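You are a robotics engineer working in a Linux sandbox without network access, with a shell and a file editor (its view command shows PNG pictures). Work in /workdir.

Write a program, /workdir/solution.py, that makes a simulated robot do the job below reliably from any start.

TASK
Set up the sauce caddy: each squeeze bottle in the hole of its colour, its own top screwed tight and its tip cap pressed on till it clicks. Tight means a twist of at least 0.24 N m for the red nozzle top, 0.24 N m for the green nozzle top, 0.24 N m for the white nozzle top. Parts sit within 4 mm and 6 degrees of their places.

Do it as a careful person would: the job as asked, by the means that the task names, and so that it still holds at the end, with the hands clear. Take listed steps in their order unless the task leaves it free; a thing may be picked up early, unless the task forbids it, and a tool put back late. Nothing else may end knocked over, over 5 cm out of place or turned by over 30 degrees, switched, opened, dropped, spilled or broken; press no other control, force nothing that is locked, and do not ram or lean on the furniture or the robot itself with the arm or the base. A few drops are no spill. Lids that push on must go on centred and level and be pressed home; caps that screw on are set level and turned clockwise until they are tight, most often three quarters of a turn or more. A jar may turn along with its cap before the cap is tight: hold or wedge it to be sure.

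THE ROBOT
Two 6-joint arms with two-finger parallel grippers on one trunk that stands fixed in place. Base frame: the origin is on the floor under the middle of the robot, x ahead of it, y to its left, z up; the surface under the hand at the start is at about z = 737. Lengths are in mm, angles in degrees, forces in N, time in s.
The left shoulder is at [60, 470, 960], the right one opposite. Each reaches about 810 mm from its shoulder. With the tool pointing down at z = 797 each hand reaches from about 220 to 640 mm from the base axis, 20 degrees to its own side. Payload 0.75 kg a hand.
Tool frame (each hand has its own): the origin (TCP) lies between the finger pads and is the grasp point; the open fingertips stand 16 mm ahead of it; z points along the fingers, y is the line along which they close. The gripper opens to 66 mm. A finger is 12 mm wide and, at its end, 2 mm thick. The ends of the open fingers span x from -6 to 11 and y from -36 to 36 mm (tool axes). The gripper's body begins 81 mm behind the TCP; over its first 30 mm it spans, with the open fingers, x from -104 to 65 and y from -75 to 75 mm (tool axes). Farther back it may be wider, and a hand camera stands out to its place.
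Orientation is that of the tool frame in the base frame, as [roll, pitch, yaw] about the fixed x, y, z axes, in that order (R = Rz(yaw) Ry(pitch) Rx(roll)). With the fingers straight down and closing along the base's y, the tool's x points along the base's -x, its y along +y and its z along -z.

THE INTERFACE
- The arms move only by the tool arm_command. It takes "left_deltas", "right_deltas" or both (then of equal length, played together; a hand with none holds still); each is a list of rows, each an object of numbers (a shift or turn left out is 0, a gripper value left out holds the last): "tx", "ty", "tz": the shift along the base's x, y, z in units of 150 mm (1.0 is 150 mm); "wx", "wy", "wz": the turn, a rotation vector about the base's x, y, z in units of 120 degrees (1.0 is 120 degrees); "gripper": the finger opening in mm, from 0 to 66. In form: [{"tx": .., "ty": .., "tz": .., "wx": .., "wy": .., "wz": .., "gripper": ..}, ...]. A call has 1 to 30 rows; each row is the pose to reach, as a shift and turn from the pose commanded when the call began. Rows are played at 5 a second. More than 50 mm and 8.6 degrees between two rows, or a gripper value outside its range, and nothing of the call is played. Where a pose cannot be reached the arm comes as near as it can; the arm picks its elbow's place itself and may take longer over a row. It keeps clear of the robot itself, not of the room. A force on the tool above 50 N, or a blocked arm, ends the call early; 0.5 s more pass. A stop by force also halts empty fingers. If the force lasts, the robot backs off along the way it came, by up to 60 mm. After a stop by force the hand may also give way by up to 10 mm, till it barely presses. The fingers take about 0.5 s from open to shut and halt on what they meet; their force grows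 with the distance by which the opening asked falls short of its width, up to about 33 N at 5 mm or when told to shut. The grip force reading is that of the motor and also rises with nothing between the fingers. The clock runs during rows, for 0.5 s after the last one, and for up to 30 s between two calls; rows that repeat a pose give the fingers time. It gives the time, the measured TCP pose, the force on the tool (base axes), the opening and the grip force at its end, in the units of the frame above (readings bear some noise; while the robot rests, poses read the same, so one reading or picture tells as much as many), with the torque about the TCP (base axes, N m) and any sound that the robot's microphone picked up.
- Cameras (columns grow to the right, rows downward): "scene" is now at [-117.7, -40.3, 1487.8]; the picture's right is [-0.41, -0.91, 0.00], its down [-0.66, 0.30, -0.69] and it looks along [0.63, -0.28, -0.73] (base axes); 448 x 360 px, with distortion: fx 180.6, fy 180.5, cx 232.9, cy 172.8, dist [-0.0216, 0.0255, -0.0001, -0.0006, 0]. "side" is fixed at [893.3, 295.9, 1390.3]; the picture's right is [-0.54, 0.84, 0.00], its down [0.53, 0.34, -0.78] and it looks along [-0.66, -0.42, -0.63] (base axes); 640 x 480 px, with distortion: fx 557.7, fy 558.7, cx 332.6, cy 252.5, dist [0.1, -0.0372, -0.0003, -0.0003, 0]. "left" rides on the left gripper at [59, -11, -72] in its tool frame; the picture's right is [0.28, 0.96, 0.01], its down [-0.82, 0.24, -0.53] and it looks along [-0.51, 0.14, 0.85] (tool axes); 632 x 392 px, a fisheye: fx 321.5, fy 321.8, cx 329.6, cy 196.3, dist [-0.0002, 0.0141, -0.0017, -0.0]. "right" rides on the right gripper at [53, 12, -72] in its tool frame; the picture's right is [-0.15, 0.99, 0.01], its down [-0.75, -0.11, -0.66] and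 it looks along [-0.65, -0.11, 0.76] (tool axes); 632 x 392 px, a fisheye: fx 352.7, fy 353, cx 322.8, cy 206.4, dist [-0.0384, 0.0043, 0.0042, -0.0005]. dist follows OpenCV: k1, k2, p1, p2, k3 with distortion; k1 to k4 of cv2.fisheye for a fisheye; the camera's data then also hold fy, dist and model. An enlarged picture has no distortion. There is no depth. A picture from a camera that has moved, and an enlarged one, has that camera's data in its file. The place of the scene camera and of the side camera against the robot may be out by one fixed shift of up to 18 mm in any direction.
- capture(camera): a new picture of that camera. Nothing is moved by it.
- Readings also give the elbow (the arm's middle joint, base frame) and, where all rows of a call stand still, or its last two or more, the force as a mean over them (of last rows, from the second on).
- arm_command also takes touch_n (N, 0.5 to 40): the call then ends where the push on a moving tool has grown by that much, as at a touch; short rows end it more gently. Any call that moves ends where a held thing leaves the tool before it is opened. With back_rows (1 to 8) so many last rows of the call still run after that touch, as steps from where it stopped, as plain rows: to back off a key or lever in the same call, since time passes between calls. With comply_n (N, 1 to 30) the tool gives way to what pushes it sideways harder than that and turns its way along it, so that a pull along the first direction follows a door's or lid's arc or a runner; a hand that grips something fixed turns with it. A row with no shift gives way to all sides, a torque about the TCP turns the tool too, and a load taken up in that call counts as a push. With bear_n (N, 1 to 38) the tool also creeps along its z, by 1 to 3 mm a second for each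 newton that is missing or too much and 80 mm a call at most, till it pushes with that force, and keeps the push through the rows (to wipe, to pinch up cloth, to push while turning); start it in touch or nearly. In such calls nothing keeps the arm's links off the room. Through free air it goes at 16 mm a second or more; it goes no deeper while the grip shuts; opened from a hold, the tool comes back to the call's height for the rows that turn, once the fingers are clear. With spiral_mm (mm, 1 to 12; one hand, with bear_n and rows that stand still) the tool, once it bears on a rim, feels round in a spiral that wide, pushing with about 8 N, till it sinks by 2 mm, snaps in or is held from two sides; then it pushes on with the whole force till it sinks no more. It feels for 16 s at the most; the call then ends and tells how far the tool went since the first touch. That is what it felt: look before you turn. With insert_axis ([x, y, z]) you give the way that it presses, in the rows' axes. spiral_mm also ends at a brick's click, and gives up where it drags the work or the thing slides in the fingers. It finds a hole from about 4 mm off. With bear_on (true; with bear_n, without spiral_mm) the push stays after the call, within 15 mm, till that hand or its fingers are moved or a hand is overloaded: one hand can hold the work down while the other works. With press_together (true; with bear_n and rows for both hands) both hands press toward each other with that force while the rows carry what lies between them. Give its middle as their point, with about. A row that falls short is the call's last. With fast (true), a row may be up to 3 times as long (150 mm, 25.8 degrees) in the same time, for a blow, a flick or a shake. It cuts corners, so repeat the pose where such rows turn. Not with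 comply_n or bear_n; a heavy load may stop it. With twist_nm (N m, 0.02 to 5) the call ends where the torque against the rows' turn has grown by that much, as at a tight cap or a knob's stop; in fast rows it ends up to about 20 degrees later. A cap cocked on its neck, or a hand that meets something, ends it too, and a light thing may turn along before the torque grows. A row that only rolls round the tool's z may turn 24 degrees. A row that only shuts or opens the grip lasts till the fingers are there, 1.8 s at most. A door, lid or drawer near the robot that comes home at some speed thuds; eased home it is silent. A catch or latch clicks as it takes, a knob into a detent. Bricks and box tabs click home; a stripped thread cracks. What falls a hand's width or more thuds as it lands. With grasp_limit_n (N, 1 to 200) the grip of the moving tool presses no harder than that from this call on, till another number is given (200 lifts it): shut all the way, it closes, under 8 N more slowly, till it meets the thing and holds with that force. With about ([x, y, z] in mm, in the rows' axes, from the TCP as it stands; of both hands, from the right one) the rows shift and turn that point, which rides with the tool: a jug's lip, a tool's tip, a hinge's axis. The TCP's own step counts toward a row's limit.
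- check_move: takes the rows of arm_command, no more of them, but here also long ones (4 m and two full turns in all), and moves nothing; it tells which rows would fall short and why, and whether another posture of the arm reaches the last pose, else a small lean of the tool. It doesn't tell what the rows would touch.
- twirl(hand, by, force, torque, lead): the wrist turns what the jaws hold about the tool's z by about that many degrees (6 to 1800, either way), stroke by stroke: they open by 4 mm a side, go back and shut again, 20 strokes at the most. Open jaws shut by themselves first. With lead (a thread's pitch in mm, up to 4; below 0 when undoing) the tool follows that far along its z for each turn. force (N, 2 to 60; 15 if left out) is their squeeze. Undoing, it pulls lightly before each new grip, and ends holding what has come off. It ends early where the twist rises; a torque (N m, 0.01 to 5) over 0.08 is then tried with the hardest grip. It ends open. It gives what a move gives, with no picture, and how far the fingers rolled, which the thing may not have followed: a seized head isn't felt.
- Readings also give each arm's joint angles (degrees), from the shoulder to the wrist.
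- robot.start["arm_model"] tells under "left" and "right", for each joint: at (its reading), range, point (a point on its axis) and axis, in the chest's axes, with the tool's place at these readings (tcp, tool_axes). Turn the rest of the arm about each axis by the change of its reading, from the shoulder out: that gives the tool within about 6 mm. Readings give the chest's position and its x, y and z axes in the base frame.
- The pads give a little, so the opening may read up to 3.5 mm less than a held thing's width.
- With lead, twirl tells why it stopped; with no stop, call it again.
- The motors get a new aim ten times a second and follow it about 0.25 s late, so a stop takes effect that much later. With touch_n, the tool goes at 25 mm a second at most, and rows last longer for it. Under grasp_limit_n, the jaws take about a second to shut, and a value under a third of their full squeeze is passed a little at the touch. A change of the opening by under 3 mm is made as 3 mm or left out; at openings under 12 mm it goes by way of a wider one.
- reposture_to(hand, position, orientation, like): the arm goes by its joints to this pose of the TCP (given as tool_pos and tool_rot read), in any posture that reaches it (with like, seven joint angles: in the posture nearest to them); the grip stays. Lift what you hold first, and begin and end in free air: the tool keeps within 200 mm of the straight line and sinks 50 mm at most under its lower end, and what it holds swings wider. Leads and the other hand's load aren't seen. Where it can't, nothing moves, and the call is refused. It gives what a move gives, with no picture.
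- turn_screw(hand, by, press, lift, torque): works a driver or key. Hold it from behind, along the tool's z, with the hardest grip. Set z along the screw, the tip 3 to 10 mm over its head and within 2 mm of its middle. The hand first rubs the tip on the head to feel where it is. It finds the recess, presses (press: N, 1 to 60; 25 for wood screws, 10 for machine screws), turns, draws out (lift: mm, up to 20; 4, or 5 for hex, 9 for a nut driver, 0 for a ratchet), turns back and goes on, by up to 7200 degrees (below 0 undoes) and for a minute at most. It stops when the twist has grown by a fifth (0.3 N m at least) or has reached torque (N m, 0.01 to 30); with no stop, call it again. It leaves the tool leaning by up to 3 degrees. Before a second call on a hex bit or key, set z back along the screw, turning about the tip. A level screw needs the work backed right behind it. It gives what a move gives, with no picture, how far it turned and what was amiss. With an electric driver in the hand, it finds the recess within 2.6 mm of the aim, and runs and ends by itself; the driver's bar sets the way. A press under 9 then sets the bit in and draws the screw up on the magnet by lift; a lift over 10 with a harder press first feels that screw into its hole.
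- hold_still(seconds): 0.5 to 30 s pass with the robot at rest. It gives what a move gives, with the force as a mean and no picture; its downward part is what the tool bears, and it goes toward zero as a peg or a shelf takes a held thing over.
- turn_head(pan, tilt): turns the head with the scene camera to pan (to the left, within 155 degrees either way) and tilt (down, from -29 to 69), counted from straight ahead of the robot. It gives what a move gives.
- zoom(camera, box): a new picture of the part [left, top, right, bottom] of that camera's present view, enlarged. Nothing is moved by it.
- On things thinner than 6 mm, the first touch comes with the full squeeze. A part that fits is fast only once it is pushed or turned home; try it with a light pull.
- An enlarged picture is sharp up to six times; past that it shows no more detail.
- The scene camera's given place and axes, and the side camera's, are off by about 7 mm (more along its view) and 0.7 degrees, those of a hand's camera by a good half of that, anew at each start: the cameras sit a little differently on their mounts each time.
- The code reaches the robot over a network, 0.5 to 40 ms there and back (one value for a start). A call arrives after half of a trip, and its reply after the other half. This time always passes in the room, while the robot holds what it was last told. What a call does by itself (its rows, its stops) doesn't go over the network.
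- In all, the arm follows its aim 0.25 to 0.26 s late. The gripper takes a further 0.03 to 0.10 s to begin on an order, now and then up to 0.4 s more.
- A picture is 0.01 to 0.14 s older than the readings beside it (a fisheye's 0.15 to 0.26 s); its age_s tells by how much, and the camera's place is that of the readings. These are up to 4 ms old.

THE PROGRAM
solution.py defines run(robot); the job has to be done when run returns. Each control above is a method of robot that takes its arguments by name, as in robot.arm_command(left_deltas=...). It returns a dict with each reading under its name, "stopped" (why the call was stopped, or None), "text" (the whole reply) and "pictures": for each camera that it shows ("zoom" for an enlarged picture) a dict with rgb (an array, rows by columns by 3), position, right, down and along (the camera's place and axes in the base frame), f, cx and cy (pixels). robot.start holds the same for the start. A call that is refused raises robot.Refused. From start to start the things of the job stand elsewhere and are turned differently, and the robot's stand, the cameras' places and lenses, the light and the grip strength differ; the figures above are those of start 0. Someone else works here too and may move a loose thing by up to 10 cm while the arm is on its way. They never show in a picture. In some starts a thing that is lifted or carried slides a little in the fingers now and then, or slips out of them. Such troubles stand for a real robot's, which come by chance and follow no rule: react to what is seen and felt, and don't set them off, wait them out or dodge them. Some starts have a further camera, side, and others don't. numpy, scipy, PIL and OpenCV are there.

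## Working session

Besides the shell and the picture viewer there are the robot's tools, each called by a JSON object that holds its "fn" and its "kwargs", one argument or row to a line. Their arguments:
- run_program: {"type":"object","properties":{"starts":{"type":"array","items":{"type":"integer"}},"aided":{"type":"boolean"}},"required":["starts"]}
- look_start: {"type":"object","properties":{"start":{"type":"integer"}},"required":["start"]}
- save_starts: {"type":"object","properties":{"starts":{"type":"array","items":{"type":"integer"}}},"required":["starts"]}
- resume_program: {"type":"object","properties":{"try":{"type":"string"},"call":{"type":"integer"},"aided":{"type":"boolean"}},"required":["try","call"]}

Start 0 reads:
time_s: 0.0
left_tool_pos: [351.6, 43.6, 975.0]
left_tool_rot: [179.2, -0.5, 179.9]
left_force: [0.8, 0.3, 0.1]
left_torque: [-0.02, -0.03, 0.0]
left_grip_width: 66.0
left_grip_force: 0.0
left_joint angles: [55.6, 34.7, 0.0, 54.9, 0.0, 91.4, 55.5]
left_elbow: [184.0, 288.0, 1173.1]
right_tool_pos: [437.2, -343.1, 1060.6]
right_tool_rot: [-179.9, -0.6, -179.9]
right_force: [-0.5, -0.5, -0.9]
right_torque: [-0.01, -0.04, 0.0]
right_grip_width: 66.0
right_grip_force: 0.0
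right_joint angles: [18.6, 8.0, 0.0, 79.8, 0.1, 92.9, 18.5]
right_elbow: [154.9, -438.2, 1249.0]
chest position: [-0.1, -0.3, 960.0]
chest axes: [[1.0, -0.0003, 0.0], [0.0003, 1.0, 0.0], [0.0, 0.0, 1.0]]
head pan, tilt: [-24.3, 46.6]
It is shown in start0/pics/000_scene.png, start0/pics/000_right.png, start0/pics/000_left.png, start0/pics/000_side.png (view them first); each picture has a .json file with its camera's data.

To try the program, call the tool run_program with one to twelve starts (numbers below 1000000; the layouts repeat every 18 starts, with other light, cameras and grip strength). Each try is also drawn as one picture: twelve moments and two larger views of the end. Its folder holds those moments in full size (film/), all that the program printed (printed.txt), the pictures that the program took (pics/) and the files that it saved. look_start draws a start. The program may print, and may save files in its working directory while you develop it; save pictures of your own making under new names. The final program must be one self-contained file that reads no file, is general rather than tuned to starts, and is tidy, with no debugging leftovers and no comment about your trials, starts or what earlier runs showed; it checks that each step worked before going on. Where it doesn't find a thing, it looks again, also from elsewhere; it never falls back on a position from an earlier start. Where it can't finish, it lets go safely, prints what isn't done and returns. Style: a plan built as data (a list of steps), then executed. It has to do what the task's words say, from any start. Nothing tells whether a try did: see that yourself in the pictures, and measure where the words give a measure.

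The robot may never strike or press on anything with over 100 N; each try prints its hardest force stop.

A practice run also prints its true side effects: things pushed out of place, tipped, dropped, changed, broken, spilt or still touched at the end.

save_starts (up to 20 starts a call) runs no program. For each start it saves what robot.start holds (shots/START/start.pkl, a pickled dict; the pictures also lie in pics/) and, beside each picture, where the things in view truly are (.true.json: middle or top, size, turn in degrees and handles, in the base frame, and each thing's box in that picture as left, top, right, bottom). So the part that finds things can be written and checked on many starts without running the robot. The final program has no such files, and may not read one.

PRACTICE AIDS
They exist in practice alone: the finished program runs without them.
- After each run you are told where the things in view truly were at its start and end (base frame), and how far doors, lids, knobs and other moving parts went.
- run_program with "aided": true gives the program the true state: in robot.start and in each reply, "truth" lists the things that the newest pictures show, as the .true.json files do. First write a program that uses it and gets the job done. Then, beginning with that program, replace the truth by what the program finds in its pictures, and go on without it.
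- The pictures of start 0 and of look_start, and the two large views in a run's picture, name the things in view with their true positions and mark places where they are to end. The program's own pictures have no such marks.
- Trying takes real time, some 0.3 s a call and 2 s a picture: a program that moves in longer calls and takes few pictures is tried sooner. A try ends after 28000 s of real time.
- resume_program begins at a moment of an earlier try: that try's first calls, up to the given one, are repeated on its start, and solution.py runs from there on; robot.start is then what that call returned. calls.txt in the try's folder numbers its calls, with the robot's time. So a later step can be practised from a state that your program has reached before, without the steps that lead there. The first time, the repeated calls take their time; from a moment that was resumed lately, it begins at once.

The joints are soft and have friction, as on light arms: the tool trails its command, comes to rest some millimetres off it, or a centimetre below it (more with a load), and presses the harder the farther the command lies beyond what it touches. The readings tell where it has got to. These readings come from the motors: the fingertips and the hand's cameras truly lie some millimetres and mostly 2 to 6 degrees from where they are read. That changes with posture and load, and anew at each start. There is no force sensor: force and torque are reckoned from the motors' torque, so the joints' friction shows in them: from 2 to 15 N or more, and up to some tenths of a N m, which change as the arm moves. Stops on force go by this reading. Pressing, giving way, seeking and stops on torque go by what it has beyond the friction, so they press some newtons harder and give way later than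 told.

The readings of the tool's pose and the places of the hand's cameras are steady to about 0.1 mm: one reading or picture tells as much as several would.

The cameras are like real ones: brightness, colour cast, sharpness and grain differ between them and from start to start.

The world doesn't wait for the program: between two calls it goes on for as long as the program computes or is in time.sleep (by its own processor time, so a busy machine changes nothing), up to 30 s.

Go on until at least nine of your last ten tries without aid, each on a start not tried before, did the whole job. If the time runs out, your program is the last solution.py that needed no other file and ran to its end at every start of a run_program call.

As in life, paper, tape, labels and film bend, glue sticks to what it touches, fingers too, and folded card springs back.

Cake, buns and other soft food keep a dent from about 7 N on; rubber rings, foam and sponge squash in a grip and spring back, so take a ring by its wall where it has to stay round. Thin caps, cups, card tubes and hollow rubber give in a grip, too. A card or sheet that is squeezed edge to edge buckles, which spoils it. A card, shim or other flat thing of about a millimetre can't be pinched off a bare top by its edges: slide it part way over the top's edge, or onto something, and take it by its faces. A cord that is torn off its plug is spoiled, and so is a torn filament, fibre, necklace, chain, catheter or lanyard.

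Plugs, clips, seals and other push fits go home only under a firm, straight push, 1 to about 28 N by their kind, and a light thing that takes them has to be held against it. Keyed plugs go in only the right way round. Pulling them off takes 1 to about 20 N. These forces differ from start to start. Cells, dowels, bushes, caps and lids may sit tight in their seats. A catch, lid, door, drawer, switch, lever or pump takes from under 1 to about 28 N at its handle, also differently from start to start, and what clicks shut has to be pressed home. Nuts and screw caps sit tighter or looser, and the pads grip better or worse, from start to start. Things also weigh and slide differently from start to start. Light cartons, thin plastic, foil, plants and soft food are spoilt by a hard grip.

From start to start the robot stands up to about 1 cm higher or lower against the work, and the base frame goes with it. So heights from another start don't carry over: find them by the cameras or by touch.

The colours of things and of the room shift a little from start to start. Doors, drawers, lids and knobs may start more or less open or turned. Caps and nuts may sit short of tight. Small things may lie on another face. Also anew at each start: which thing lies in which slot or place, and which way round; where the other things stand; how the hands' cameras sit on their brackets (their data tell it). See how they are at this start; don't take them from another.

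```bash
cd /workdir; ls -laR . | head -50; for f in start0/pics/*.json; do echo $f; cat $f; echo; done; nproc; free -g; python3 -V; pip list 2>/dev/null
```

```text
.:
total 16
drwxr-xr-x  4 agent agent 4096 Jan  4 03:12 .
drwxr-xr-x 22 root  root  4096 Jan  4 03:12 ..
drwxr-xr-x  2 agent agent 4096 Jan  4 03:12 pics
drwxr-xr-x  3 agent agent 4096 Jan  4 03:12 start0

./pics:
total 8
drwxr-xr-x 2 agent agent 4096 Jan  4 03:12 .
drwxr-xr-x 4 agent agent 4096 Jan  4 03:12 ..

./start0:
total 12
drwxr-xr-x 3 agent agent 4096 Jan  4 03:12 .
drwxr-xr-x 4 agent agent 4096 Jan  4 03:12 ..
drwxr-xr-x 2 agent agent 4096 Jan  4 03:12 pics

./start0/pics:
total 1428
drwxr-xr-x 2 agent agent   4096 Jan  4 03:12 .
drwxr-xr-x 3 agent agent   4096 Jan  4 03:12 ..
-rw-r--r-- 1 agent agent    268 Jan  1  1970 000_left.json
-rw-r--r-- 1 agent agent 350653 Jan  1  1970 000_left.png
-rw-r--r-- 1 agent agent    276 Jan  1  1970 000_right.json
-rw-r--r-- 1 agent agent 350530 Jan  1  1970 000_right.png
-rw-r--r-- 1 agent agent    276 Jan  1  1970 000_scene.json
-rw-r--r-- 1 agent agent 232051 Jan  1  1970 000_scene.png
-rw-r--r-- 1 agent agent    270 Jan  1  1970 000_side.json
-rw-r--r-- 1 agent agent 499086 Jan  1  1970 000_side.png
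start0/pics/000_left.json
{"position": [292.7, 31.9, 1047.5], "right": [-0.274, 0.9617, 0.0022], "down": [0.8209, 0.2326, 0.5215], "along": [0.501, 0.1447, -0.8532], "f": 321.5, "cx": 329.6, "cy": 196.3, "fy": 321.8, "dist": [-0.0002, 0.0141, -0.0017, -0.0], "model": "fisheye", "age_s": 0.244}
start0/pics/000_right.json
{"position": [385.6, -331.1, 1132.0], "right": [0.1491, 0.9887, -0.0145], "down": [0.7543, -0.1043, 0.6481], "along": [0.6393, -0.1076, -0.7614], "f": 352.7, "cx": 322.8, "cy": 206.4, "fy": 353.0, "dist": [-0.0384, 0.0043, 0.0042, -0.0005], "model": "fisheye", "age_s": 0.172}
start0/pics/000_scene.json
{"position": [-117.7, -40.3, 1487.8], "right": [-0.412, -0.9112, 0.0], "down": [-0.6618, 0.2992, -0.6874], "along": [0.6264, -0.2832, -0.7263], "f": 180.6, "cx": 232.9, "cy": 172.8, "fy": 180.5, "dist": [-0.0216, 0.0255, -0.0001, -0.0006, 0], "model": "radial", "age_s": 0.05}
start0/pics/000_side.json
{"position": [893.3, 295.9, 1390.3], "right": [-0.5411, 0.841, 0.0], "down": [0.5263, 0.3386, -0.78], "along": [-0.6559, -0.4221, -0.6258], "f": 557.7, "cx": 332.6, "cy": 252.5, "fy": 558.7, "dist": [0.1, -0.0372, -0.0003, -0.0003, 0], "model": "radial", "age_s": 0.125}
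2
               total        used        free      shared  buff/cache   available
Mem:               3           0           3           0           0           3
Swap:              0           0           0
Python 3.13.15
```

View /workdir/start0/pics/000_scene.png

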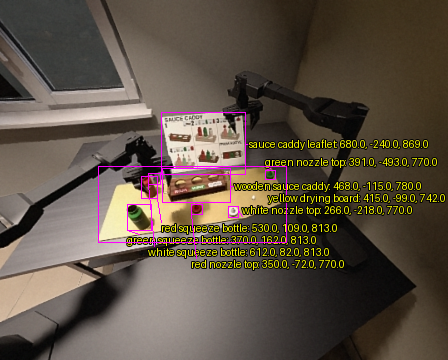

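View /workdir/start0/pics/000_side.png

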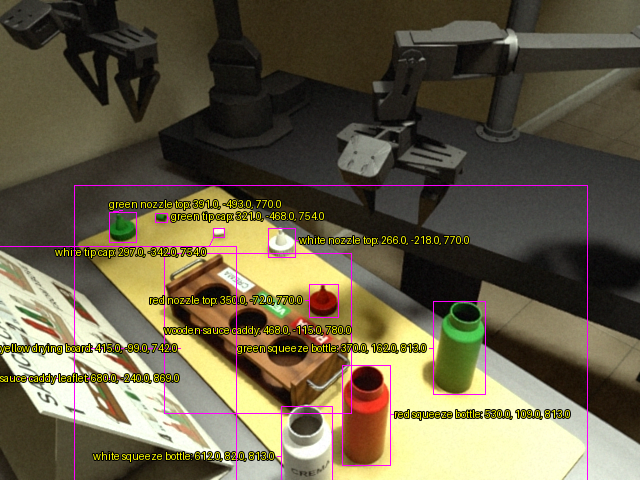

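View /workdir/start0/pics/000_left.png

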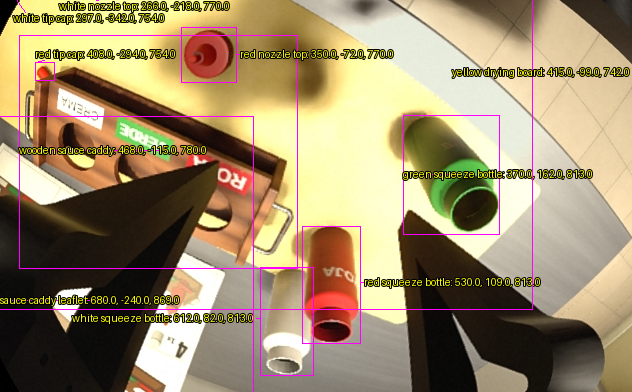

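View /workdir/start0/pics/000_right.png

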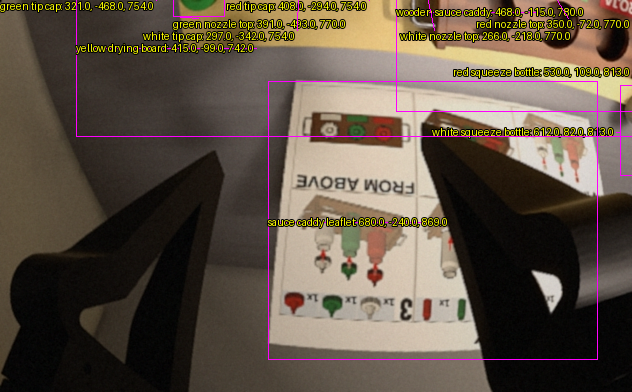

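{"fn": "save_starts", "kwargs": {
  "starts": [0,1,2,3,4,5,6,7,8,9,10,11,12,13,14,15,16,17]
}}

```text
shots/0: start.pkl, pics/000_scene.true.json, pics/000_right.true.json, pics/000_left.true.json, pics/000_side.true.json
shots/1: start.pkl, pics/000_scene.true.json, pics/000_right.true.json, pics/000_left.true.json, pics/000_side.true.json
shots/2: start.pkl, pics/000_scene.true.json, pics/000_right.true.json, pics/000_left.true.json, pics/000_side.true.json
shots/3: start.pkl, pics/000_scene.true.json, pics/000_right.true.json, pics/000_left.true.json, pics/000_side.true.json
shots/4: start.pkl, pics/000_scene.true.json, pics/000_right.true.json, pics/000_left.true.json, pics/000_side.true.json
shots/5: start.pkl, pics/000_scene.true.json, pics/000_right.true.json, pics/000_left.true.json, pics/000_side.true.json
shots/6: start.pkl, pics/000_scene.true.json, pics/000_right.true.json, pics/000_left.true.json, pics/000_side.true.json
shots/7: start.pkl, pics/000_scene.true.json, pics/000_right.true.json, pics/000_left.true.json, pics/000_side.true.json
shots/8: start.pkl, pics/000_scene.true.json, pics/000_right.true.json, pics/000_left.true.json, pics/000_side.true.json
shots/9: start.pkl, pics/000_scene.true.json, pics/000_right.true.json, pics/000_left.true.json, pics/000_side.true.json
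shots/10: start.pkl, pics/000_scene.true.json, pics/000_right.true.json, pics/000_left.true.json, pics/000_side.true.json
shots/11: start.pkl, pics/000_scene.true.json, pics/000_right.true.json, pics/000_left.true.json, pics/000_side.true.json
shots/12: start.pkl, pics/000_scene.true.json, pics/000_right.true.json, pics/000_left.true.json, pics/000_side.true.json
shots/13: start.pkl, pics/000_scene.true.json, pics/000_right.true.json, pics/000_left.true.json, pics/000_side.true.json
shots/14: start.pkl, pics/000_scene.true.json, pics/000_right.true.json, pics/000_left.true.json, pics/000_side.true.json
shots/15: start.pkl, pics/000_scene.true.json, pics/000_right.true.json, pics/000_left.true.json, pics/000_side.true.json
shots/16: start.pkl, pics/000_scene.true.json, pics/000_right.true.json, pics/000_left.true.json, pics/000_side.true.json
shots/17: start.pkl, pics/000_scene.true.json, pics/000_right.true.json, pics/000_left.true.json, pics/000_side.true.json
```

```bash
cd /workdir; python3 -c "
import numpy, scipy, cv2, PIL; print(numpy.__version__, scipy.__version__, cv2.__version__, PIL.__version__)"; python3 -c "import matplotlib" ; ls -R shots | head -40
```

```text
2.3.5 1.16.1 4.12.0 12.3.0
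shots:
0
1
10
11
12
13
14
15
16
17
2
3
4
5
6
7
8
9

shots/0:
pics
start.pkl

shots/0/pics:
000_left.json
000_left.png
000_left.true.json
000_right.json
000_right.png
000_right.true.json
000_scene.json
000_scene.png
000_scene.true.json
000_side.json
000_side.png
000_side.true.json

shots/1:
pics
Traceback (most recent call last):
  File "<string>", line 1, in <module>
    import matplotlib
ModuleNotFoundError: No module named 'matplotlib'
```

```bash
cd /workdir; cat shots/0/pics/000_side.true.json; echo; python3 -c "
import pickle
s=pickle.load(open('shots/0/start.pkl','rb'))
for k,v in s.items():
    if k=='pictures':
        for c,p in v.items(): print(c,{a:(b.shape if a=='rgb' else b) for a,b in p.items()})
    else: print(k,':',v)
"; ls shots/*/pics | grep side.png | wc -l
```

```text
{"time_s": 0.0, "things": [{"name": "wooden sauce caddy", "centre": [468.0, -115.0, 780.0], "size": [334.0, 104.0, 66.0], "yaw": -99.0, "tilt": 0, "foot_top_z": [747.0, 813.0], "box": [164, 253, 351, 413]}, {"name": "red squeeze bottle", "centre": [530.0, 109.0, 813.0], "size": [54.0, 54.0, 132.0], "yaw": -104.0, "tilt": 0, "foot_top_z": [747.0, 879.0], "box": [342, 365, 390, 465]}, {"name": "green squeeze bottle", "centre": [370.0, 162.0, 813.0], "size": [54.0, 54.0, 132.0], "yaw": -96.0, "tilt": 0, "foot_top_z": [747.0, 879.0], "box": [433, 301, 485, 394]}, {"name": "white squeeze bottle", "centre": [612.0, 82.0, 813.0], "size": [54.0, 54.0, 132.0], "yaw": 138.0, "tilt": 0, "foot_top_z": [747.0, 879.0], "box": [281, 406, 332, 505]}, {"name": "red nozzle top", "centre": [350.0, -72.0, 770.0], "size": [46.0, 46.0, 47.0], "yaw": -143.0, "tilt": 0, "foot_top_z": [747.0, 794.0], "box": [309, 284, 338, 317]}, {"name": "red tip cap", "centre": [408.0, -294.0, 754.0], "size": [14.0, 14.0, 19.0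], "yaw": 54.0, "tilt": 90, "foot_top_z": [747.0, 761.0]}, {"name": "green nozzle top", "centre": [391.0, -493.0, 770.0], "size": [46.0, 46.0, 47.0], "yaw": -129.0, "tilt": 0, "foot_top_z": [747.0, 794.0], "box": [109, 212, 136, 242]}, {"name": "green tip cap", "centre": [321.0, -468.0, 754.0], "size": [14.0, 14.0, 19.0], "yaw": 103.0, "tilt": 90, "foot_top_z": [747.0, 761.0], "box": [155, 213, 167, 222]}, {"name": "white nozzle top", "centre": [266.0, -218.0, 770.0], "size": [46.0, 46.0, 47.0], "yaw": 95.0, "tilt": 0, "foot_top_z": [747.0, 794.0], "box": [268, 228, 295, 257]}, {"name": "white tip cap", "centre": [297.0, -342.0, 754.0], "size": [14.0, 14.0, 19.0], "yaw": 141.0, "tilt": 90, "foot_top_z": [747.0, 761.0], "box": [213, 228, 224, 237]}, {"name": "yellow drying board", "centre": [415.0, -99.0, 742.0], "size": [840.0, 300.0, 10.0], "yaw": -104.0, "tilt": 0, "foot_top_z": [737.0, 747.0], "box": [74, 185, 587, 509]}, {"name": "sauce caddy leaflet", "centre": [680.0, -240.0, 869.0], "size": [420.0, 193.0, 265.0], "yaw": -104.0, "tilt": 0, "foot_top_z": [737.0, 1002.0], "box": [-12, 246, 236, 511]}]}
stopped : None
text : time_s: 0.0
left_tool_pos: [351.6, 43.6, 975.0]
left_tool_rot: [179.2, -0.5, 179.9]
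left_force: [0.8, 0.3, 0.1]
left_torque: [-0.02, -0.03, 0.0]
left_grip_width: 66.0
left_grip_force: 0.0
left_joint angles: [55.6, 34.7, 0.0, 54.9, 0.0, 91.4, 55.5]
left_elbow: [184.0, 288.0, 1173.1]
right_tool_pos: [437.2, -343.1, 1060.6]
right_tool_rot: [-179.9, -0.6, -179.9]
right_force: [-0.5, -0.5, -0.9]
right_torque: [-0.01, -0.04, 0.0]
right_grip_width: 66.0
right_grip_force: 0.0
right_joint angles: [18.6, 8.0, 0.0, 79.8, 0.1, 92.9, 18.5]
right_elbow: [154.9, -438.2, 1249.0]
chest position: [-0.1, -0.3, 960.0]
chest axes: [[1.0, -0.0003, 0.0], [0.0003, 1.0, 0.0], [0.0, 0.0, 1.0]]
head pan, tilt: [-24.3, 46.6]
time_s : 0.0
left_tool_pos : [351.6, 43.6, 975.0]
left_tool_rot : [179.2, -0.5, 179.9]
left_force : [0.8, 0.3, 0.1]
left_torque : [-0.02, -0.03, 0.0]
left_grip_width : 66.0
left_grip_force : 0.0
left_joint angles : [55.6, 34.7, 0.0, 54.9, 0.0, 91.4, 55.5]
left_elbow : [184.0, 288.0, 1173.1]
right_tool_pos : [437.2, -343.1, 1060.6]
right_tool_rot : [-179.9, -0.6, -179.9]
right_force : [-0.5, -0.5, -0.9]
right_torque : [-0.01, -0.04, 0.0]
right_grip_width : 66.0
right_grip_force : 0.0
right_joint angles : [18.6, 8.0, 0.0, 79.8, 0.1, 92.9, 18.5]
right_elbow : [154.9, -438.2, 1249.0]
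chest position : [-0.1, -0.3, 960.0]
chest axes : [[1.0, -0.0003, 0.0], [0.0003, 1.0, 0.0], [0.0, 0.0, 1.0]]
head pan, tilt : [-24.3, 46.6]
scene {'position': array([-117.7,  -40.3, 1487.8]), 'right': array([-0.412 , -0.9112,  0.    ]), 'down': array([-0.6618,  0.2992, -0.6874]), 'along': array([ 0.6264, -0.2832, -0.7263]), 'f': 180.6, 'cx': 232.9, 'cy': 172.8, 'fy': 180.5, 'dist': array([-0.0216,  0.0255, -0.0001, -0.0006,  0.    ]), 'model': 'radial', 'age_s': 0.05, 'rgb': (360, 448, 3)}
right {'position': array([ 385.6, -331.1, 1132. ]), 'right': array([ 0.1491,  0.9887, -0.0145]), 'down': array([ 0.7543, -0.1043,  0.6481]), 'along': array([ 0.6393, -0.1076, -0.7614]), 'f': 352.7, 'cx': 322.8, 'cy': 206.4, 'fy': 353.0, 'dist': array([-0.0384,  0.0043,  0.0042, -0.0005]), 'model': 'fisheye', 'age_s': 0.172, 'rgb': (392, 632, 3)}
left {'position': array([ 292.7,   31.9, 1047.5]), 'right': array([-0.274 ,  0.9617,  0.0022]), 'down': array([0.8209, 0.2326, 0.5215]), 'along': array([ 0.501 ,  0.1447, -0.8532]), 'f': 321.5, 'cx': 329.6, 'cy': 196.3, 'fy': 321.8, 'dist': array([-0.0002,  0.0141, -0.0017, -0.    ]), 'model': 'fisheye', 'age_s': 0.244, 'rgb': (392, 632, 3)}
side {'position': array([ 893.3,  295.9, 1390.3]), 'right': array([-0.5411,  0.841 ,  0.    ]), 'down': array([ 0.5263,  0.3386, -0.78  ]), 'along': array([-0.6559, -0.4221, -0.6258]), 'f': 557.7, 'cx': 332.6, 'cy': 252.5, 'fy': 558.7, 'dist': array([ 0.1   , -0.0372, -0.0003, -0.0003,  0.    ]), 'model': 'radial', 'age_s': 0.125, 'rgb': (480, 640, 3)}
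arm_model : {'left': {'at': [55.64, 34.73, 0.0, 54.86, -0.03, 91.4, 55.55], 'range': [[-175.0, 175.0], [-104.0, 70.0], [0.0, 0.0], [2.0, 178.0], [-175.0, 175.0], [-105.0, 126.0], [-175.0, 175.0]], 'point': [[60.0, 470.0, -48.1], [60.0, 470.0, 0.0], [60.0, 470.0, 0.0], [184.1, 288.5, 212.6], [296.9, 123.4, 214.0], [353.4, 40.8, 214.7], [352.4, 42.4, 110.0]], 'axis': [[0.0, 0.0, -1.0], [0.8256, 0.5643, 0.0], [0.0, 0.0, 0.0], [0.8256, 0.5643, 0.0], [-0.5643, 0.8255, -0.0071], [0.8256, 0.5643, 0.0006], [0.0093, -0.0146, 0.9999]], 'slides': [False, False, False, False, False, False, False], 'tcp': [351.6, 43.7, 15.0], 'tool_axes': [[-1.0, 0.0009, 0.0085], [0.001, 0.9999, 0.0146], [-0.0085, 0.0146, -0.9999]]}, 'right': {'at': [18.59, 7.98, 0.0, 79.82, 0.08, 92.87, 18.47], 'range': [[-175.0, 175.0], [-104.0, 70.0], [0.0, 0.0], [2.0, 178.0], [-175.0, 175.0], [-105.0, 126.0], [-175.0, 175.0]], 'point': [[60.0, -470.0, -48.0], [60.0, -470.0, 0.0], [60.0, -470.0, 0.0], [155.4, -437.9, 288.8], [344.8, -374.2, 296.5], [439.5, -342.3, 300.3], [438.3, -342.6, 195.6]], 'axis': [[0.0, 0.0, 1.0], [-0.3188, 0.9478, 0.0], [0.0, 0.0, 0.0], [-0.3188, 0.9478, 0.0], [0.9471, 0.3186, 0.0384], [-0.3189, 0.9478, 0.0014], [-0.0115, -0.0024, -0.9999]], 'slides': [False, False, False, False, False, False, False], 'tcp': [437.3, -342.8, 100.6], 'tool_axes': [[-0.9999, -0.0013, 0.0107], [-0.0014, 1.0, -0.0024], [-0.0107, -0.0024, -0.9999]]}}
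18
```

```bash
cd /workdir; mkdir -p dev; cat > dev/lay.py <<'E'
import json,glob,pickle
for s in range(18):
    th={}
    for f in glob.glob(f'shots/{s}/pics/*.true.json'):
        for t in json.load(open(f))['things']: th[t['name']]=t
    st=pickle.load(open(f'shots/{s}/start.pkl','rb'))
    print('---',s,st['left_tool_pos'],st['right_tool_pos'],st['head pan, tilt'],st['pictures']['side']['position'],st['pictures']['scene']['position'])
    for n in sorted(th,key=lambda n:n.split()[1:]+n.split()[:1]):
        t=th[n]; print('   %-22s'%n,t['centre'],t['size'],t['yaw'],t['tilt'],t['foot_top_z'])
E
python3 dev/lay.py
```

```text
--- 0 [351.6, 43.6, 975.0] [437.2, -343.1, 1060.6] [-24.3, 46.6] [ 893.3  295.9 1390.3] [-117.7  -40.3 1487.8]
   sauce caddy leaflet    [680.0, -240.0, 869.0] [420.0, 193.0, 265.0] -104.0 0 [737.0, 1002.0]
   yellow drying board    [415.0, -99.0, 742.0] [840.0, 300.0, 10.0] -104.0 0 [737.0, 747.0]
   green nozzle top       [391.0, -493.0, 770.0] [46.0, 46.0, 47.0] -129.0 0 [747.0, 794.0]
   red nozzle top         [350.0, -72.0, 770.0] [46.0, 46.0, 47.0] -143.0 0 [747.0, 794.0]
   white nozzle top       [266.0, -218.0, 770.0] [46.0, 46.0, 47.0] 95.0 0 [747.0, 794.0]
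   wooden sauce caddy     [468.0, -115.0, 780.0] [334.0, 104.0, 66.0] -99.0 0 [747.0, 813.0]
   green squeeze bottle   [370.0, 162.0, 813.0] [54.0, 54.0, 132.0] -96.0 0 [747.0, 879.0]
   red squeeze bottle     [530.0, 109.0, 813.0] [54.0, 54.0, 132.0] -104.0 0 [747.0, 879.0]
   white squeeze bottle   [612.0, 82.0, 813.0] [54.0, 54.0, 132.0] 138.0 0 [747.0, 879.0]
   green tip cap          [321.0, -468.0, 754.0] [14.0, 14.0, 19.0] 103.0 90 [747.0, 761.0]
   red tip cap            [408.0, -294.0, 754.0] [14.0, 14.0, 19.0] 54.0 90 [747.0, 761.0]
   white tip cap          [297.0, -342.0, 754.0] [14.0, 14.0, 19.0] 141.0 90 [747.0, 761.0]
--- 1 [280.8, 74.3, 1056.8] [266.0, -115.5, 1065.4] [2.9, 50.5] [ 375.4  799.7 1399.7] [-114.     4.7 1481.2]
   yellow drying board    [467.0, 31.0, 742.0] [840.0, 300.0, 10.0] -93.0 0 [737.0, 747.0]
   green nozzle top       [378.0, -3.0, 771.0] [46.0, 46.0, 47.0] -90.0 0 [747.0, 794.0]
   red nozzle top         [316.0, -344.0, 771.0] [46.0, 46.0, 47.0] -127.0 0 [747.0, 794.0]
   white nozzle top       [620.0, -207.0, 767.0] [46.0, 46.0, 47.0] -130.0 20 [734.0, 800.0]
   wooden sauce caddy     [532.0, 32.0, 780.0] [334.0, 104.0, 66.0] -107.0 0 [747.0, 813.0]
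   green squeeze bottle   [620.0, 261.0, 813.0] [54.0, 54.0, 132.0] -2.0 0 [747.0, 879.0]
   red squeeze bottle     [445.0, 402.0, 813.0] [54.0, 54.0, 132.0] -144.0 0 [747.0, 879.0]
   white squeeze bottle   [370.0, 118.0, 813.0] [54.0, 54.0, 132.0] 8.0 0 [747.0, 879.0]
   green tip cap          [343.0, -176.0, 754.0] [14.0, 14.0, 19.0] 177.0 90 [747.0, 761.0]
   red tip cap            [444.0, -285.0, 754.0] [14.0, 14.0, 19.0] 18.0 90 [747.0, 761.0]
   white tip cap          [505.0, -247.0, 754.0] [14.0, 14.0, 19.0] -17.0 90 [747.0, 761.0]
--- 2 [325.0, 140.2, 989.1] [315.4, -161.2, 1052.5] [10.8, 42.0] [ 729.3 -478.1 1563.2] [-105.7   19.3 1495.9]
   yellow drying board    [447.0, 93.0, 754.0] [840.0, 300.0, 10.0] -87.0 0 [749.0, 759.0]
   green nozzle top       [355.0, -16.0, 782.0] [46.0, 46.0, 47.0] 112.0 0 [759.0, 806.0]
   red nozzle top         [360.0, -93.0, 782.0] [46.0, 46.0, 47.0] 86.0 0 [759.0, 806.0]
   white nozzle top       [567.0, -294.0, 782.0] [46.0, 46.0, 47.0] 47.0 0 [759.0, 806.0]
   wooden sauce caddy     [522.0, 67.0, 792.0] [334.0, 104.0, 66.0] -75.0 0 [759.0, 825.0]
   green squeeze bottle   [317.0, 90.0, 825.0] [54.0, 54.0, 132.0] -19.0 0 [759.0, 891.0]
   red squeeze bottle     [306.0, 217.0, 825.0] [54.0, 54.0, 132.0] -26.0 0 [759.0, 891.0]
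   white squeeze bottle   [512.0, 408.0, 825.0] [54.0, 54.0, 132.0] 81.0 0 [759.0, 891.0]
   green tip cap          [550.0, -124.0, 766.0] [14.0, 14.0, 19.0] 104.0 90 [759.0, 773.0]
   red tip cap            [370.0, -283.0, 766.0] [14.0, 14.0, 19.0] -129.0 90 [759.0, 773.0]
   white tip cap          [578.0, -162.0, 766.0] [14.0, 14.0, 19.0] 96.0 90 [759.0, 773.0]
--- 3 [332.0, 124.3, 1045.6] [322.2, -147.3, 1040.7] [-2.5, 48.6] [1023.2  207.2 1554.9] [-111.5   -4.2 1484.4]
   yellow drying board    [491.0, -42.0, 742.0] [840.0, 300.0, 10.0] -90.0 0 [737.0, 747.0]
   green nozzle top       [387.0, -88.0, 770.0] [46.0, 46.0, 47.0] 163.0 0 [747.0, 794.0]
   red nozzle top         [593.0, -296.0, 770.0] [46.0, 46.0, 47.0] -13.0 0 [747.0, 794.0]
   white nozzle top       [418.0, -221.0, 770.0] [46.0, 46.0, 47.0] 10.0 0 [747.0, 794.0]
   wooden sauce caddy     [563.0, -18.0, 780.0] [334.0, 104.0, 66.0] -90.0 0 [747.0, 813.0]
   green squeeze bottle   [382.0, 320.0, 813.0] [54.0, 54.0, 132.0] -135.0 0 [747.0, 879.0]
   red squeeze bottle     [365.0, 23.0, 813.0] [54.0, 54.0, 132.0] -132.0 0 [747.0, 879.0]
   white squeeze bottle   [390.0, 134.0, 813.0] [54.0, 54.0, 132.0] 5.0 0 [747.0, 879.0]
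   green tip cap          [488.0, -280.0, 754.0] [14.0, 14.0, 19.0] 121.0 90 [747.0, 761.0]
   red tip cap            [583.0, -428.0, 754.0] [14.0, 14.0, 19.0] 102.0 90 [747.0, 761.0]
   white tip cap          [360.0, -380.0, 754.0] [14.0, 14.0, 19.0] 137.0 90 [747.0, 761.0]
--- 4 [364.6, 272.1, 1000.5] [339.9, -98.1, 975.1] [16.4, 56.7] [ 826.8  593.4 1465.8] [-125.8   23.9 1471.6]
   sauce caddy leaflet    [708.0, 105.0, 866.0] [420.0, 193.0, 265.0] -84.0 0 [733.0, 999.0]
   yellow drying board    [418.0, 56.0, 738.0] [840.0, 300.0, 10.0] -80.0 0 [733.0, 743.0]
   green nozzle top       [385.0, -238.0, 767.0] [46.0, 46.0, 47.0] -41.0 0 [743.0, 790.0]
   red nozzle top         [301.0, 22.0, 767.0] [46.0, 46.0, 47.0] 93.0 0 [743.0, 790.0]
   white nozzle top       [577.0, -127.0, 767.0] [46.0, 46.0, 47.0] -153.0 0 [743.0, 790.0]
   wooden sauce caddy     [453.0, 301.0, 776.0] [334.0, 104.0, 66.0] -72.0 0 [743.0, 809.0]
   green squeeze bottle   [238.0, 264.0, 809.0] [54.0, 54.0, 132.0] -120.0 0 [743.0, 875.0]
   red squeeze bottle     [318.0, 264.0, 809.0] [54.0, 54.0, 132.0] 78.0 0 [743.0, 875.0]
   white squeeze bottle   [307.0, 153.0, 809.0] [54.0, 54.0, 132.0] -131.0 0 [743.0, 875.0]
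   green tip cap          [344.0, -218.0, 750.0] [14.0, 14.0, 19.0] 87.0 90 [743.0, 757.0]
   red tip cap            [606.0, -274.0, 750.0] [14.0, 14.0, 19.0] -74.0 90 [743.0, 757.0]
   white tip cap          [305.0, -90.0, 750.0] [14.0, 14.0, 19.0] -92.0 90 [743.0, 757.0]
--- 5 [335.4, 112.8, 1029.5] [331.8, -123.5, 1037.5] [4.1, 54.5] [-221.8  367.9 1373.5] [-119.4    6.3 1475. ]
   yellow drying board    [486.0, 52.0, 744.0] [840.0, 300.0, 10.0] -77.0 0 [739.0, 749.0]
   green nozzle top       [508.0, -262.0, 772.0] [46.0, 46.0, 47.0] -116.0 0 [749.0, 796.0]
   red nozzle top         [420.0, -152.0, 772.0] [46.0, 46.0, 47.0] 1.0 0 [749.0, 796.0]
   white nozzle top       [407.0, 46.0, 772.0] [46.0, 46.0, 47.0] -170.0 0 [749.0, 796.0]
   wooden sauce caddy     [537.0, 62.0, 782.0] [334.0, 104.0, 66.0] -58.0 0 [749.0, 815.0]
   green squeeze bottle   [312.0, 218.0, 815.0] [54.0, 54.0, 132.0] -120.0 0 [749.0, 881.0]
   red squeeze bottle     [509.0, 282.0, 815.0] [54.0, 54.0, 132.0] 155.0 0 [749.0, 881.0]
   white squeeze bottle   [368.0, 137.0, 815.0] [54.0, 54.0, 132.0] 25.0 0 [749.0, 881.0]
   green tip cap          [687.0, -239.0, 756.0] [14.0, 14.0, 19.0] -105.0 90 [749.0, 763.0]
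   red tip cap            [358.0, -44.0, 756.0] [14.0, 14.0, 19.0] 167.0 90 [749.0, 763.0]
   white tip cap          [672.0, -205.0, 756.0] [14.0, 14.0, 19.0] -139.0 90 [749.0, 763.0]
--- 6 [341.4, 93.4, 1010.4] [315.1, -162.1, 1085.8] [12.2, 50.0] [ 859.1  163.  1668.9] [-115.3   19.8 1482.1]
   sauce caddy leaflet    [701.0, 201.0, 873.0] [420.0, 193.0, 265.0] -87.0 0 [741.0, 1006.0]
   yellow drying board    [416.0, 52.0, 746.0] [840.0, 300.0, 10.0] -75.0 0 [741.0, 751.0]
   green nozzle top       [432.0, -89.0, 774.0] [46.0, 46.0, 47.0] 12.0 0 [751.0, 798.0]
   red nozzle top         [479.0, -282.0, 774.0] [46.0, 46.0, 47.0] -71.0 0 [751.0, 798.0]
   white nozzle top       [592.0, -132.0, 774.0] [46.0, 46.0, 47.0] 101.0 0 [751.0, 798.0]
   wooden sauce caddy     [485.0, 50.0, 784.0] [334.0, 104.0, 66.0] -70.0 0 [751.0, 817.0]
   green squeeze bottle   [342.0, -80.0, 817.0] [54.0, 54.0, 132.0] -143.0 0 [751.0, 883.0]
   red squeeze bottle     [299.0, 123.0, 817.0] [54.0, 54.0, 132.0] 175.0 0 [751.0, 883.0]
   white squeeze bottle   [274.0, 412.0, 817.0] [54.0, 54.0, 132.0] 65.0 0 [751.0, 883.0]
   green tip cap          [349.0, -172.0, 758.0] [14.0, 14.0, 19.0] -15.0 90 [751.0, 765.0]
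   red tip cap            [629.0, -244.0, 758.0] [14.0, 14.0, 19.0] 51.0 90 [751.0, 765.0]
   white tip cap          [426.0, -216.0, 758.0] [14.0, 14.0, 19.0] -129.0 90 [751.0, 765.0]
--- 7 [339.4, 103.0, 1026.5] [371.1, -194.1, 1034.0] [10.9, 57.6] [ 864.8 -442.1 1439.9] [-125.1   15.8 1470.3]
   yellow drying board    [422.0, 47.0, 744.0] [840.0, 300.0, 10.0] -86.0 0 [739.0, 749.0]
   green nozzle top       [316.0, -156.0, 773.0] [46.0, 46.0, 47.0] 159.0 0 [749.0, 796.0]
   red nozzle top         [365.0, -299.0, 773.0] [46.0, 46.0, 47.0] -152.0 0 [749.0, 796.0]
   white nozzle top       [292.0, 110.0, 773.0] [46.0, 46.0, 47.0] -8.0 0 [749.0, 796.0]
   wooden sauce caddy     [497.0, 43.0, 782.0] [334.0, 104.0, 66.0] -80.0 0 [749.0, 815.0]
   green squeeze bottle   [333.0, 11.0, 815.0] [54.0, 54.0, 132.0] -134.0 0 [749.0, 881.0]
   red squeeze bottle     [363.0, 416.0, 815.0] [54.0, 54.0, 132.0] -75.0 0 [749.0, 881.0]
   white squeeze bottle   [520.0, 305.0, 815.0] [54.0, 54.0, 132.0] -142.0 0 [749.0, 881.0]
   green tip cap          [347.0, -238.0, 756.0] [14.0, 14.0, 19.0] 55.0 90 [749.0, 763.0]
   red tip cap            [491.0, -291.0, 756.0] [14.0, 14.0, 19.0] 58.0 90 [749.0, 763.0]
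   white tip cap          [544.0, -191.0, 756.0] [14.0, 14.0, 19.0] 102.0 90 [749.0, 763.0]
--- 8 [350.0, 230.2, 1036.7] [277.2, -84.8, 1069.6] [18.8, 53.9] [-171.9 -351.3 1420.4] [-123.1   28.5 1475.9]
   yellow drying board    [412.0, 69.0, 745.0] [840.0, 300.0, 10.0] -89.0 0 [740.0, 750.0]
   green nozzle top       [463.0, -195.0, 773.0] [46.0, 46.0, 47.0] 0.0 0 [750.0, 797.0]
   red nozzle top         [306.0, -30.0, 773.0] [46.0, 46.0, 47.0] -25.0 0 [750.0, 797.0]
   white nozzle top       [292.0, 84.0, 773.0] [46.0, 46.0, 47.0] 124.0 0 [750.0, 797.0]
   wooden sauce caddy     [501.0, 45.0, 783.0] [334.0, 104.0, 66.0] -94.0 0 [750.0, 816.0]
   green squeeze bottle   [387.0, 314.0, 816.0] [54.0, 54.0, 132.0] -123.0 0 [750.0, 882.0]
   red squeeze bottle     [321.0, 226.0, 816.0] [54.0, 54.0, 132.0] 90.0 0 [750.0, 882.0]
   white squeeze bottle   [353.0, 392.0, 816.0] [54.0, 54.0, 132.0] -141.0 0 [750.0, 882.0]
   green tip cap          [540.0, -203.0, 757.0] [14.0, 14.0, 19.0] 164.0 90 [750.0, 764.0]
   red tip cap            [525.0, -140.0, 757.0] [14.0, 14.0, 19.0] -144.0 90 [750.0, 764.0]
   white tip cap          [492.0, -286.0, 757.0] [14.0, 14.0, 19.0] 106.0 90 [750.0, 764.0]
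--- 9 [325.6, 139.0, 1002.5] [321.9, -148.4, 1065.7] [8.8, 51.1] [ 695.8 -352.5 1607.2] [-115.7   14.  1480.2]
   yellow drying board    [450.0, 102.0, 740.0] [840.0, 300.0, 10.0] -89.0 0 [735.0, 745.0]
   green nozzle top       [407.0, -301.0, 768.0] [46.0, 46.0, 47.0] 77.0 0 [745.0, 792.0]
   red nozzle top         [327.0, -104.0, 768.0] [46.0, 46.0, 47.0] -77.0 0 [745.0, 792.0]
   white nozzle top       [375.0, 65.0, 768.0] [46.0, 46.0, 47.0] 8.0 0 [745.0, 792.0]
   wooden sauce caddy     [505.0, 67.0, 778.0] [334.0, 104.0, 66.0] 91.0 0 [745.0, 811.0]
   green squeeze bottle   [576.0, 328.0, 811.0] [54.0, 54.0, 132.0] -51.0 0 [745.0, 877.0]
   red squeeze bottle     [471.0, 459.0, 811.0] [54.0, 54.0, 132.0] -159.0 0 [745.0, 877.0]
   white squeeze bottle   [384.0, 181.0, 811.0] [54.0, 54.0, 132.0] 55.0 0 [745.0, 877.0]
   green tip cap          [339.0, -264.0, 752.0] [14.0, 14.0, 19.0] -102.0 90 [745.0, 759.0]
   red tip cap            [362.0, 23.0, 752.0] [14.0, 14.0, 19.0] -18.0 90 [745.0, 759.0]
   white tip cap          [547.0, -262.0, 752.0] [14.0, 14.0, 19.0] -73.0 90 [745.0, 759.0]
--- 10 [350.1, 53.4, 976.4] [405.5, -306.4, 1003.7] [3.0, 47.2] [ 818.6 -535.  1547.2] [-109.9    5.1 1486.7]
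   sauce caddy leaflet    [778.0, -193.0, 870.0] [420.0, 193.0, 265.0] -90.0 0 [738.0, 1003.0]
   yellow drying board    [480.0, -31.0, 743.0] [840.0, 300.0, 10.0] -100.0 0 [738.0, 748.0]
   green nozzle top       [546.0, -281.0, 771.0] [46.0, 46.0, 47.0] 18.0 0 [748.0, 795.0]
   red nozzle top         [303.0, -308.0, 771.0] [46.0, 46.0, 47.0] -36.0 0 [748.0, 795.0]
   white nozzle top       [357.0, -52.0, 771.0] [46.0, 46.0, 47.0] -111.0 0 [748.0, 795.0]
   wooden sauce caddy     [545.0, -32.0, 781.0] [334.0, 104.0, 66.0] -92.0 0 [748.0, 814.0]
   green squeeze bottle   [534.0, 192.0, 814.0] [54.0, 54.0, 132.0] -145.0 0 [748.0, 880.0]
   red squeeze bottle     [576.0, 306.0, 814.0] [54.0, 54.0, 132.0] -24.0 0 [748.0, 880.0]
   white squeeze bottle   [385.0, 124.0, 814.0] [54.0, 54.0, 132.0] -20.0 0 [748.0, 880.0]
   green tip cap          [406.0, -312.0, 755.0] [14.0, 14.0, 19.0] -121.0 90 [748.0, 762.0]
   red tip cap            [505.0, -436.0, 755.0] [14.0, 14.0, 19.0] -83.0 90 [748.0, 762.0]
   white tip cap          [369.0, -116.0, 755.0] [14.0, 14.0, 19.0] -145.0 90 [748.0, 762.0]
--- 11 [336.3, 110.8, 1011.9] [357.5, -216.9, 1030.6] [-2.1, 55.7] [-205.3 -394.8 1412.4] [-120.9   -3.1 1473. ]
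   yellow drying board    [476.0, -43.0, 741.0] [840.0, 300.0, 10.0] -95.0 0 [736.0, 746.0]
   green nozzle top       [404.0, -304.0, 770.0] [46.0, 46.0, 47.0] 176.0 0 [746.0, 793.0]
   red nozzle top         [334.0, -162.0, 770.0] [46.0, 46.0, 47.0] 139.0 0 [746.0, 793.0]
   white nozzle top       [373.0, -6.0, 770.0] [46.0, 46.0, 47.0] -129.0 0 [746.0, 793.0]
   wooden sauce caddy     [562.0, -38.0, 779.0] [334.0, 104.0, 66.0] -96.0 0 [746.0, 812.0]
   green squeeze bottle   [406.0, 160.0, 812.0] [54.0, 54.0, 132.0] 125.0 0 [746.0, 878.0]
   red squeeze bottle     [374.0, 87.0, 812.0] [54.0, 54.0, 132.0] 147.0 0 [746.0, 878.0]
   white squeeze bottle   [477.0, 296.0, 812.0] [54.0, 54.0, 132.0] 144.0 0 [746.0, 878.0]
   green tip cap          [464.0, -294.0, 753.0] [14.0, 14.0, 19.0] 162.0 90 [746.0, 760.0]
   red tip cap            [548.0, -398.0, 753.0] [14.0, 14.0, 19.0] 22.0 90 [746.0, 760.0]
   white tip cap          [383.0, -395.0, 753.0] [14.0, 14.0, 19.0] 56.0 90 [746.0, 760.0]
--- 12 [322.9, 145.6, 1032.9] [276.2, -88.3, 1053.5] [12.3, 54.5] [ 528.5  648.4 1516.1] [-121.2   18.8 1475. ]
   yellow drying board    [439.0, 76.0, 738.0] [840.0, 300.0, 10.0] -83.0 0 [733.0, 743.0]
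   green nozzle top       [358.0, -103.0, 767.0] [46.0, 46.0, 47.0] 118.0 0 [743.0, 790.0]
   red nozzle top         [318.0, 39.0, 767.0] [46.0, 46.0, 47.0] -155.0 0 [743.0, 790.0]
   white nozzle top       [401.0, -193.0, 767.0] [46.0, 46.0, 47.0] -179.0 0 [743.0, 790.0]
   wooden sauce caddy     [528.0, 75.0, 776.0] [334.0, 104.0, 66.0] -77.0 0 [743.0, 809.0]
   green squeeze bottle   [492.0, 341.0, 809.0] [54.0, 54.0, 132.0] -10.0 0 [743.0, 875.0]
   red squeeze bottle     [360.0, 171.0, 809.0] [54.0, 54.0, 132.0] 30.0 0 [743.0, 875.0]
   white squeeze bottle   [328.0, 365.0, 809.0] [54.0, 54.0, 132.0] -141.0 0 [743.0, 875.0]
   green tip cap          [465.0, -250.0, 750.0] [14.0, 14.0, 19.0] -106.0 90 [743.0, 757.0]
   red tip cap            [337.0, -12.0, 750.0] [14.0, 14.0, 19.0] -44.0 90 [743.0, 757.0]
   white tip cap          [578.0, -224.0, 750.0] [14.0, 14.0, 19.0] 9.0 90 [743.0, 757.0]
--- 13 [286.7, 44.6, 1064.2] [421.8, -329.2, 1005.3] [7.1, 41.8] [  82.9  686.1 1378.2] [-104.6   12.6 1496.1]
   yellow drying board    [486.0, 15.0, 738.0] [840.0, 300.0, 10.0] -98.0 0 [733.0, 743.0]
   green nozzle top       [552.0, -376.0, 767.0] [46.0, 46.0, 47.0] 168.0 0 [743.0, 790.0]
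   red nozzle top         [471.0, -223.0, 767.0] [46.0, 46.0, 47.0] -167.0 0 [743.0, 790.0]
   white nozzle top       [366.0, -84.0, 767.0] [46.0, 46.0, 47.0] -44.0 0 [743.0, 790.0]
   wooden sauce caddy     [557.0, 0.0, 776.0] [334.0, 104.0, 66.0] -109.0 0 [743.0, 809.0]
   green squeeze bottle   [356.0, 38.0, 809.0] [54.0, 54.0, 132.0] 29.0 0 [743.0, 875.0]
   red squeeze bottle     [646.0, 223.0, 809.0] [54.0, 54.0, 132.0] 160.0 0 [743.0, 875.0]
   white squeeze bottle   [401.0, 334.0, 809.0] [54.0, 54.0, 132.0] 166.0 0 [743.0, 875.0]
   red tip cap            [470.0, -304.0, 750.0] [14.0, 14.0, 19.0] 33.0 90 [743.0, 757.0]
   white tip cap          [513.0, -313.0, 750.0] [14.0, 14.0, 19.0] -133.0 90 [743.0, 757.0]
--- 14 [368.8, 198.3, 1017.2] [373.3, -188.0, 1023.6] [13.8, 51.2] [ 944.3 -349.4 1510.4] [-117.4   22.  1480.1]
   yellow drying board    [456.0, 24.0, 735.0] [840.0, 300.0, 10.0] -79.0 0 [730.0, 740.0]
   green nozzle top       [446.0, -265.0, 764.0] [46.0, 46.0, 47.0] -41.0 0 [740.0, 787.0]
   red nozzle top         [373.0, 101.0, 764.0] [46.0, 46.0, 47.0] -111.0 0 [740.0, 787.0]
   white nozzle top       [441.0, -25.0, 764.0] [46.0, 46.0, 47.0] 149.0 0 [740.0, 787.0]
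   wooden sauce caddy     [533.0, -21.0, 773.0] [334.0, 104.0, 66.0] 108.0 0 [740.0, 806.0]
   green squeeze bottle   [378.0, 324.0, 806.0] [54.0, 54.0, 132.0] 163.0 0 [740.0, 872.0]
   red squeeze bottle     [343.0, 221.0, 806.0] [54.0, 54.0, 132.0] 30.0 0 [740.0, 872.0]
   white squeeze bottle   [464.0, 240.0, 806.0] [54.0, 54.0, 132.0] -165.0 0 [740.0, 872.0]
   green tip cap          [625.0, -316.0, 747.0] [14.0, 14.0, 19.0] 34.0 90 [740.0, 754.0]
   red tip cap            [548.0, -296.0, 747.0] [14.0, 14.0, 19.0] 160.0 90 [740.0, 754.0]
   white tip cap          [328.0, -68.0, 747.0] [14.0, 14.0, 19.0] 55.0 90 [740.0, 754.0]
--- 15 [353.1, 19.4, 977.8] [362.4, -352.3, 1002.4] [-0.4, 58.7] [ 701.9 -565.2 1545. ] [-1.2530e+02 -5.0000e-01  1.4688e+03]
   sauce caddy leaflet    [691.0, -230.0, 872.0] [420.0, 193.0, 265.0] -101.0 0 [739.0, 1004.0]
   yellow drying board    [428.0, -117.0, 744.0] [840.0, 300.0, 10.0] -102.0 0 [739.0, 749.0]
   green nozzle top       [328.0, -43.0, 773.0] [46.0, 46.0, 47.0] 7.0 0 [749.0, 796.0]
   red nozzle top         [257.0, -399.0, 773.0] [46.0, 46.0, 47.0] -101.0 0 [749.0, 796.0]
   white nozzle top       [334.0, -172.0, 773.0] [46.0, 46.0, 47.0] -137.0 0 [749.0, 796.0]
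   wooden sauce caddy     [512.0, -155.0, 782.0] [334.0, 104.0, 66.0] -98.0 0 [749.0, 815.0]
   green squeeze bottle   [575.0, 83.0, 815.0] [54.0, 54.0, 132.0] 66.0 0 [749.0, 881.0]
   red squeeze bottle     [480.0, 181.0, 815.0] [54.0, 54.0, 132.0] -6.0 0 [749.0, 881.0]
   white squeeze bottle   [372.0, 118.0, 815.0] [54.0, 54.0, 132.0] 128.0 0 [749.0, 881.0]
   green tip cap          [394.0, -286.0, 756.0] [14.0, 14.0, 19.0] -31.0 90 [749.0, 763.0]
   red tip cap            [495.0, -424.0, 756.0] [14.0, 14.0, 19.0] 32.0 90 [749.0, 763.0]
   white tip cap          [243.0, -336.0, 756.0] [14.0, 14.0, 19.0] -109.0 90 [749.0, 763.0]
--- 16 [365.4, 204.9, 1026.8] [336.2, -110.3, 976.6] [16.8, 43.6] [  21.6 -331.  1641.6] [-110.    29.2 1492.9]
   yellow drying board    [434.0, 76.0, 741.0] [840.0, 300.0, 10.0] -86.0 0 [736.0, 746.0]
   green nozzle top       [328.0, 59.0, 770.0] [46.0, 46.0, 47.0] -70.0 0 [746.0, 793.0]
   red nozzle top         [528.0, -222.0, 770.0] [46.0, 46.0, 47.0] -157.0 0 [746.0, 793.0]
   white nozzle top       [552.0, -145.0, 770.0] [46.0, 46.0, 47.0] -144.0 0 [746.0, 793.0]
   wooden sauce caddy     [493.0, 62.0, 779.0] [334.0, 104.0, 66.0] -71.0 0 [746.0, 812.0]
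   green squeeze bottle   [293.0, 238.0, 812.0] [54.0, 54.0, 132.0] 177.0 0 [746.0, 878.0]
   red squeeze bottle     [309.0, 399.0, 812.0] [54.0, 54.0, 132.0] 23.0 0 [746.0, 878.0]
   white squeeze bottle   [323.0, 154.0, 812.0] [54.0, 54.0, 132.0] 154.0 0 [746.0, 878.0]
   green tip cap          [581.0, -290.0, 753.0] [14.0, 14.0, 19.0] 167.0 90 [746.0, 760.0]
   red tip cap            [315.0, -94.0, 753.0] [14.0, 14.0, 19.0] -28.0 90 [746.0, 760.0]
   white tip cap          [624.0, -195.0, 743.0] [14.0, 14.0, 19.0] -148.0 90 [736.0, 750.0]
--- 17 [353.8, 16.3, 974.3] [392.8, -368.2, 1021.6] [-2.7, 53.9] [  62.8  365.6 1567.4] [-118.6   -4.2 1475.8]
   sauce caddy leaflet    [748.0, -219.0, 869.0] [420.0, 193.0, 265.0] -94.0 0 [736.0, 1002.0]Traceback (most recent call last):
  File "/workdir/dev/lay.py", line 9, in <module>
    t=th[n]; print('   %-22s'%n,t['centre'],t['size'],t['yaw'],t['tilt'],t['foot_top_z'])
                                            ~^^^^^^^^
KeyError: 'size'
```

```bash
cd /workdir; python3 -c "
import cv2,numpy as np
for k,(a,b) in enumerate([(0,9),(9,18)]):
  ims=[cv2.imread(f'shots/{s}/pics/000_side.png') for s in range(a,b)]
  cv2.imwrite(f'dev/side{k}.png',np.vstack([np.hstack(ims[i*3:i*3+3]) for i in range(3)]))
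  ims=[cv2.imread(f'shots/{s}/pics/000_scene.png') for s in range(a,b)]
  cv2.imwrite(f'dev/scene{k}.png',np.vstack([np.hstack(ims[i*3:i*3+3]) for i in range(3)]))
"
```

```text
(no output)
```

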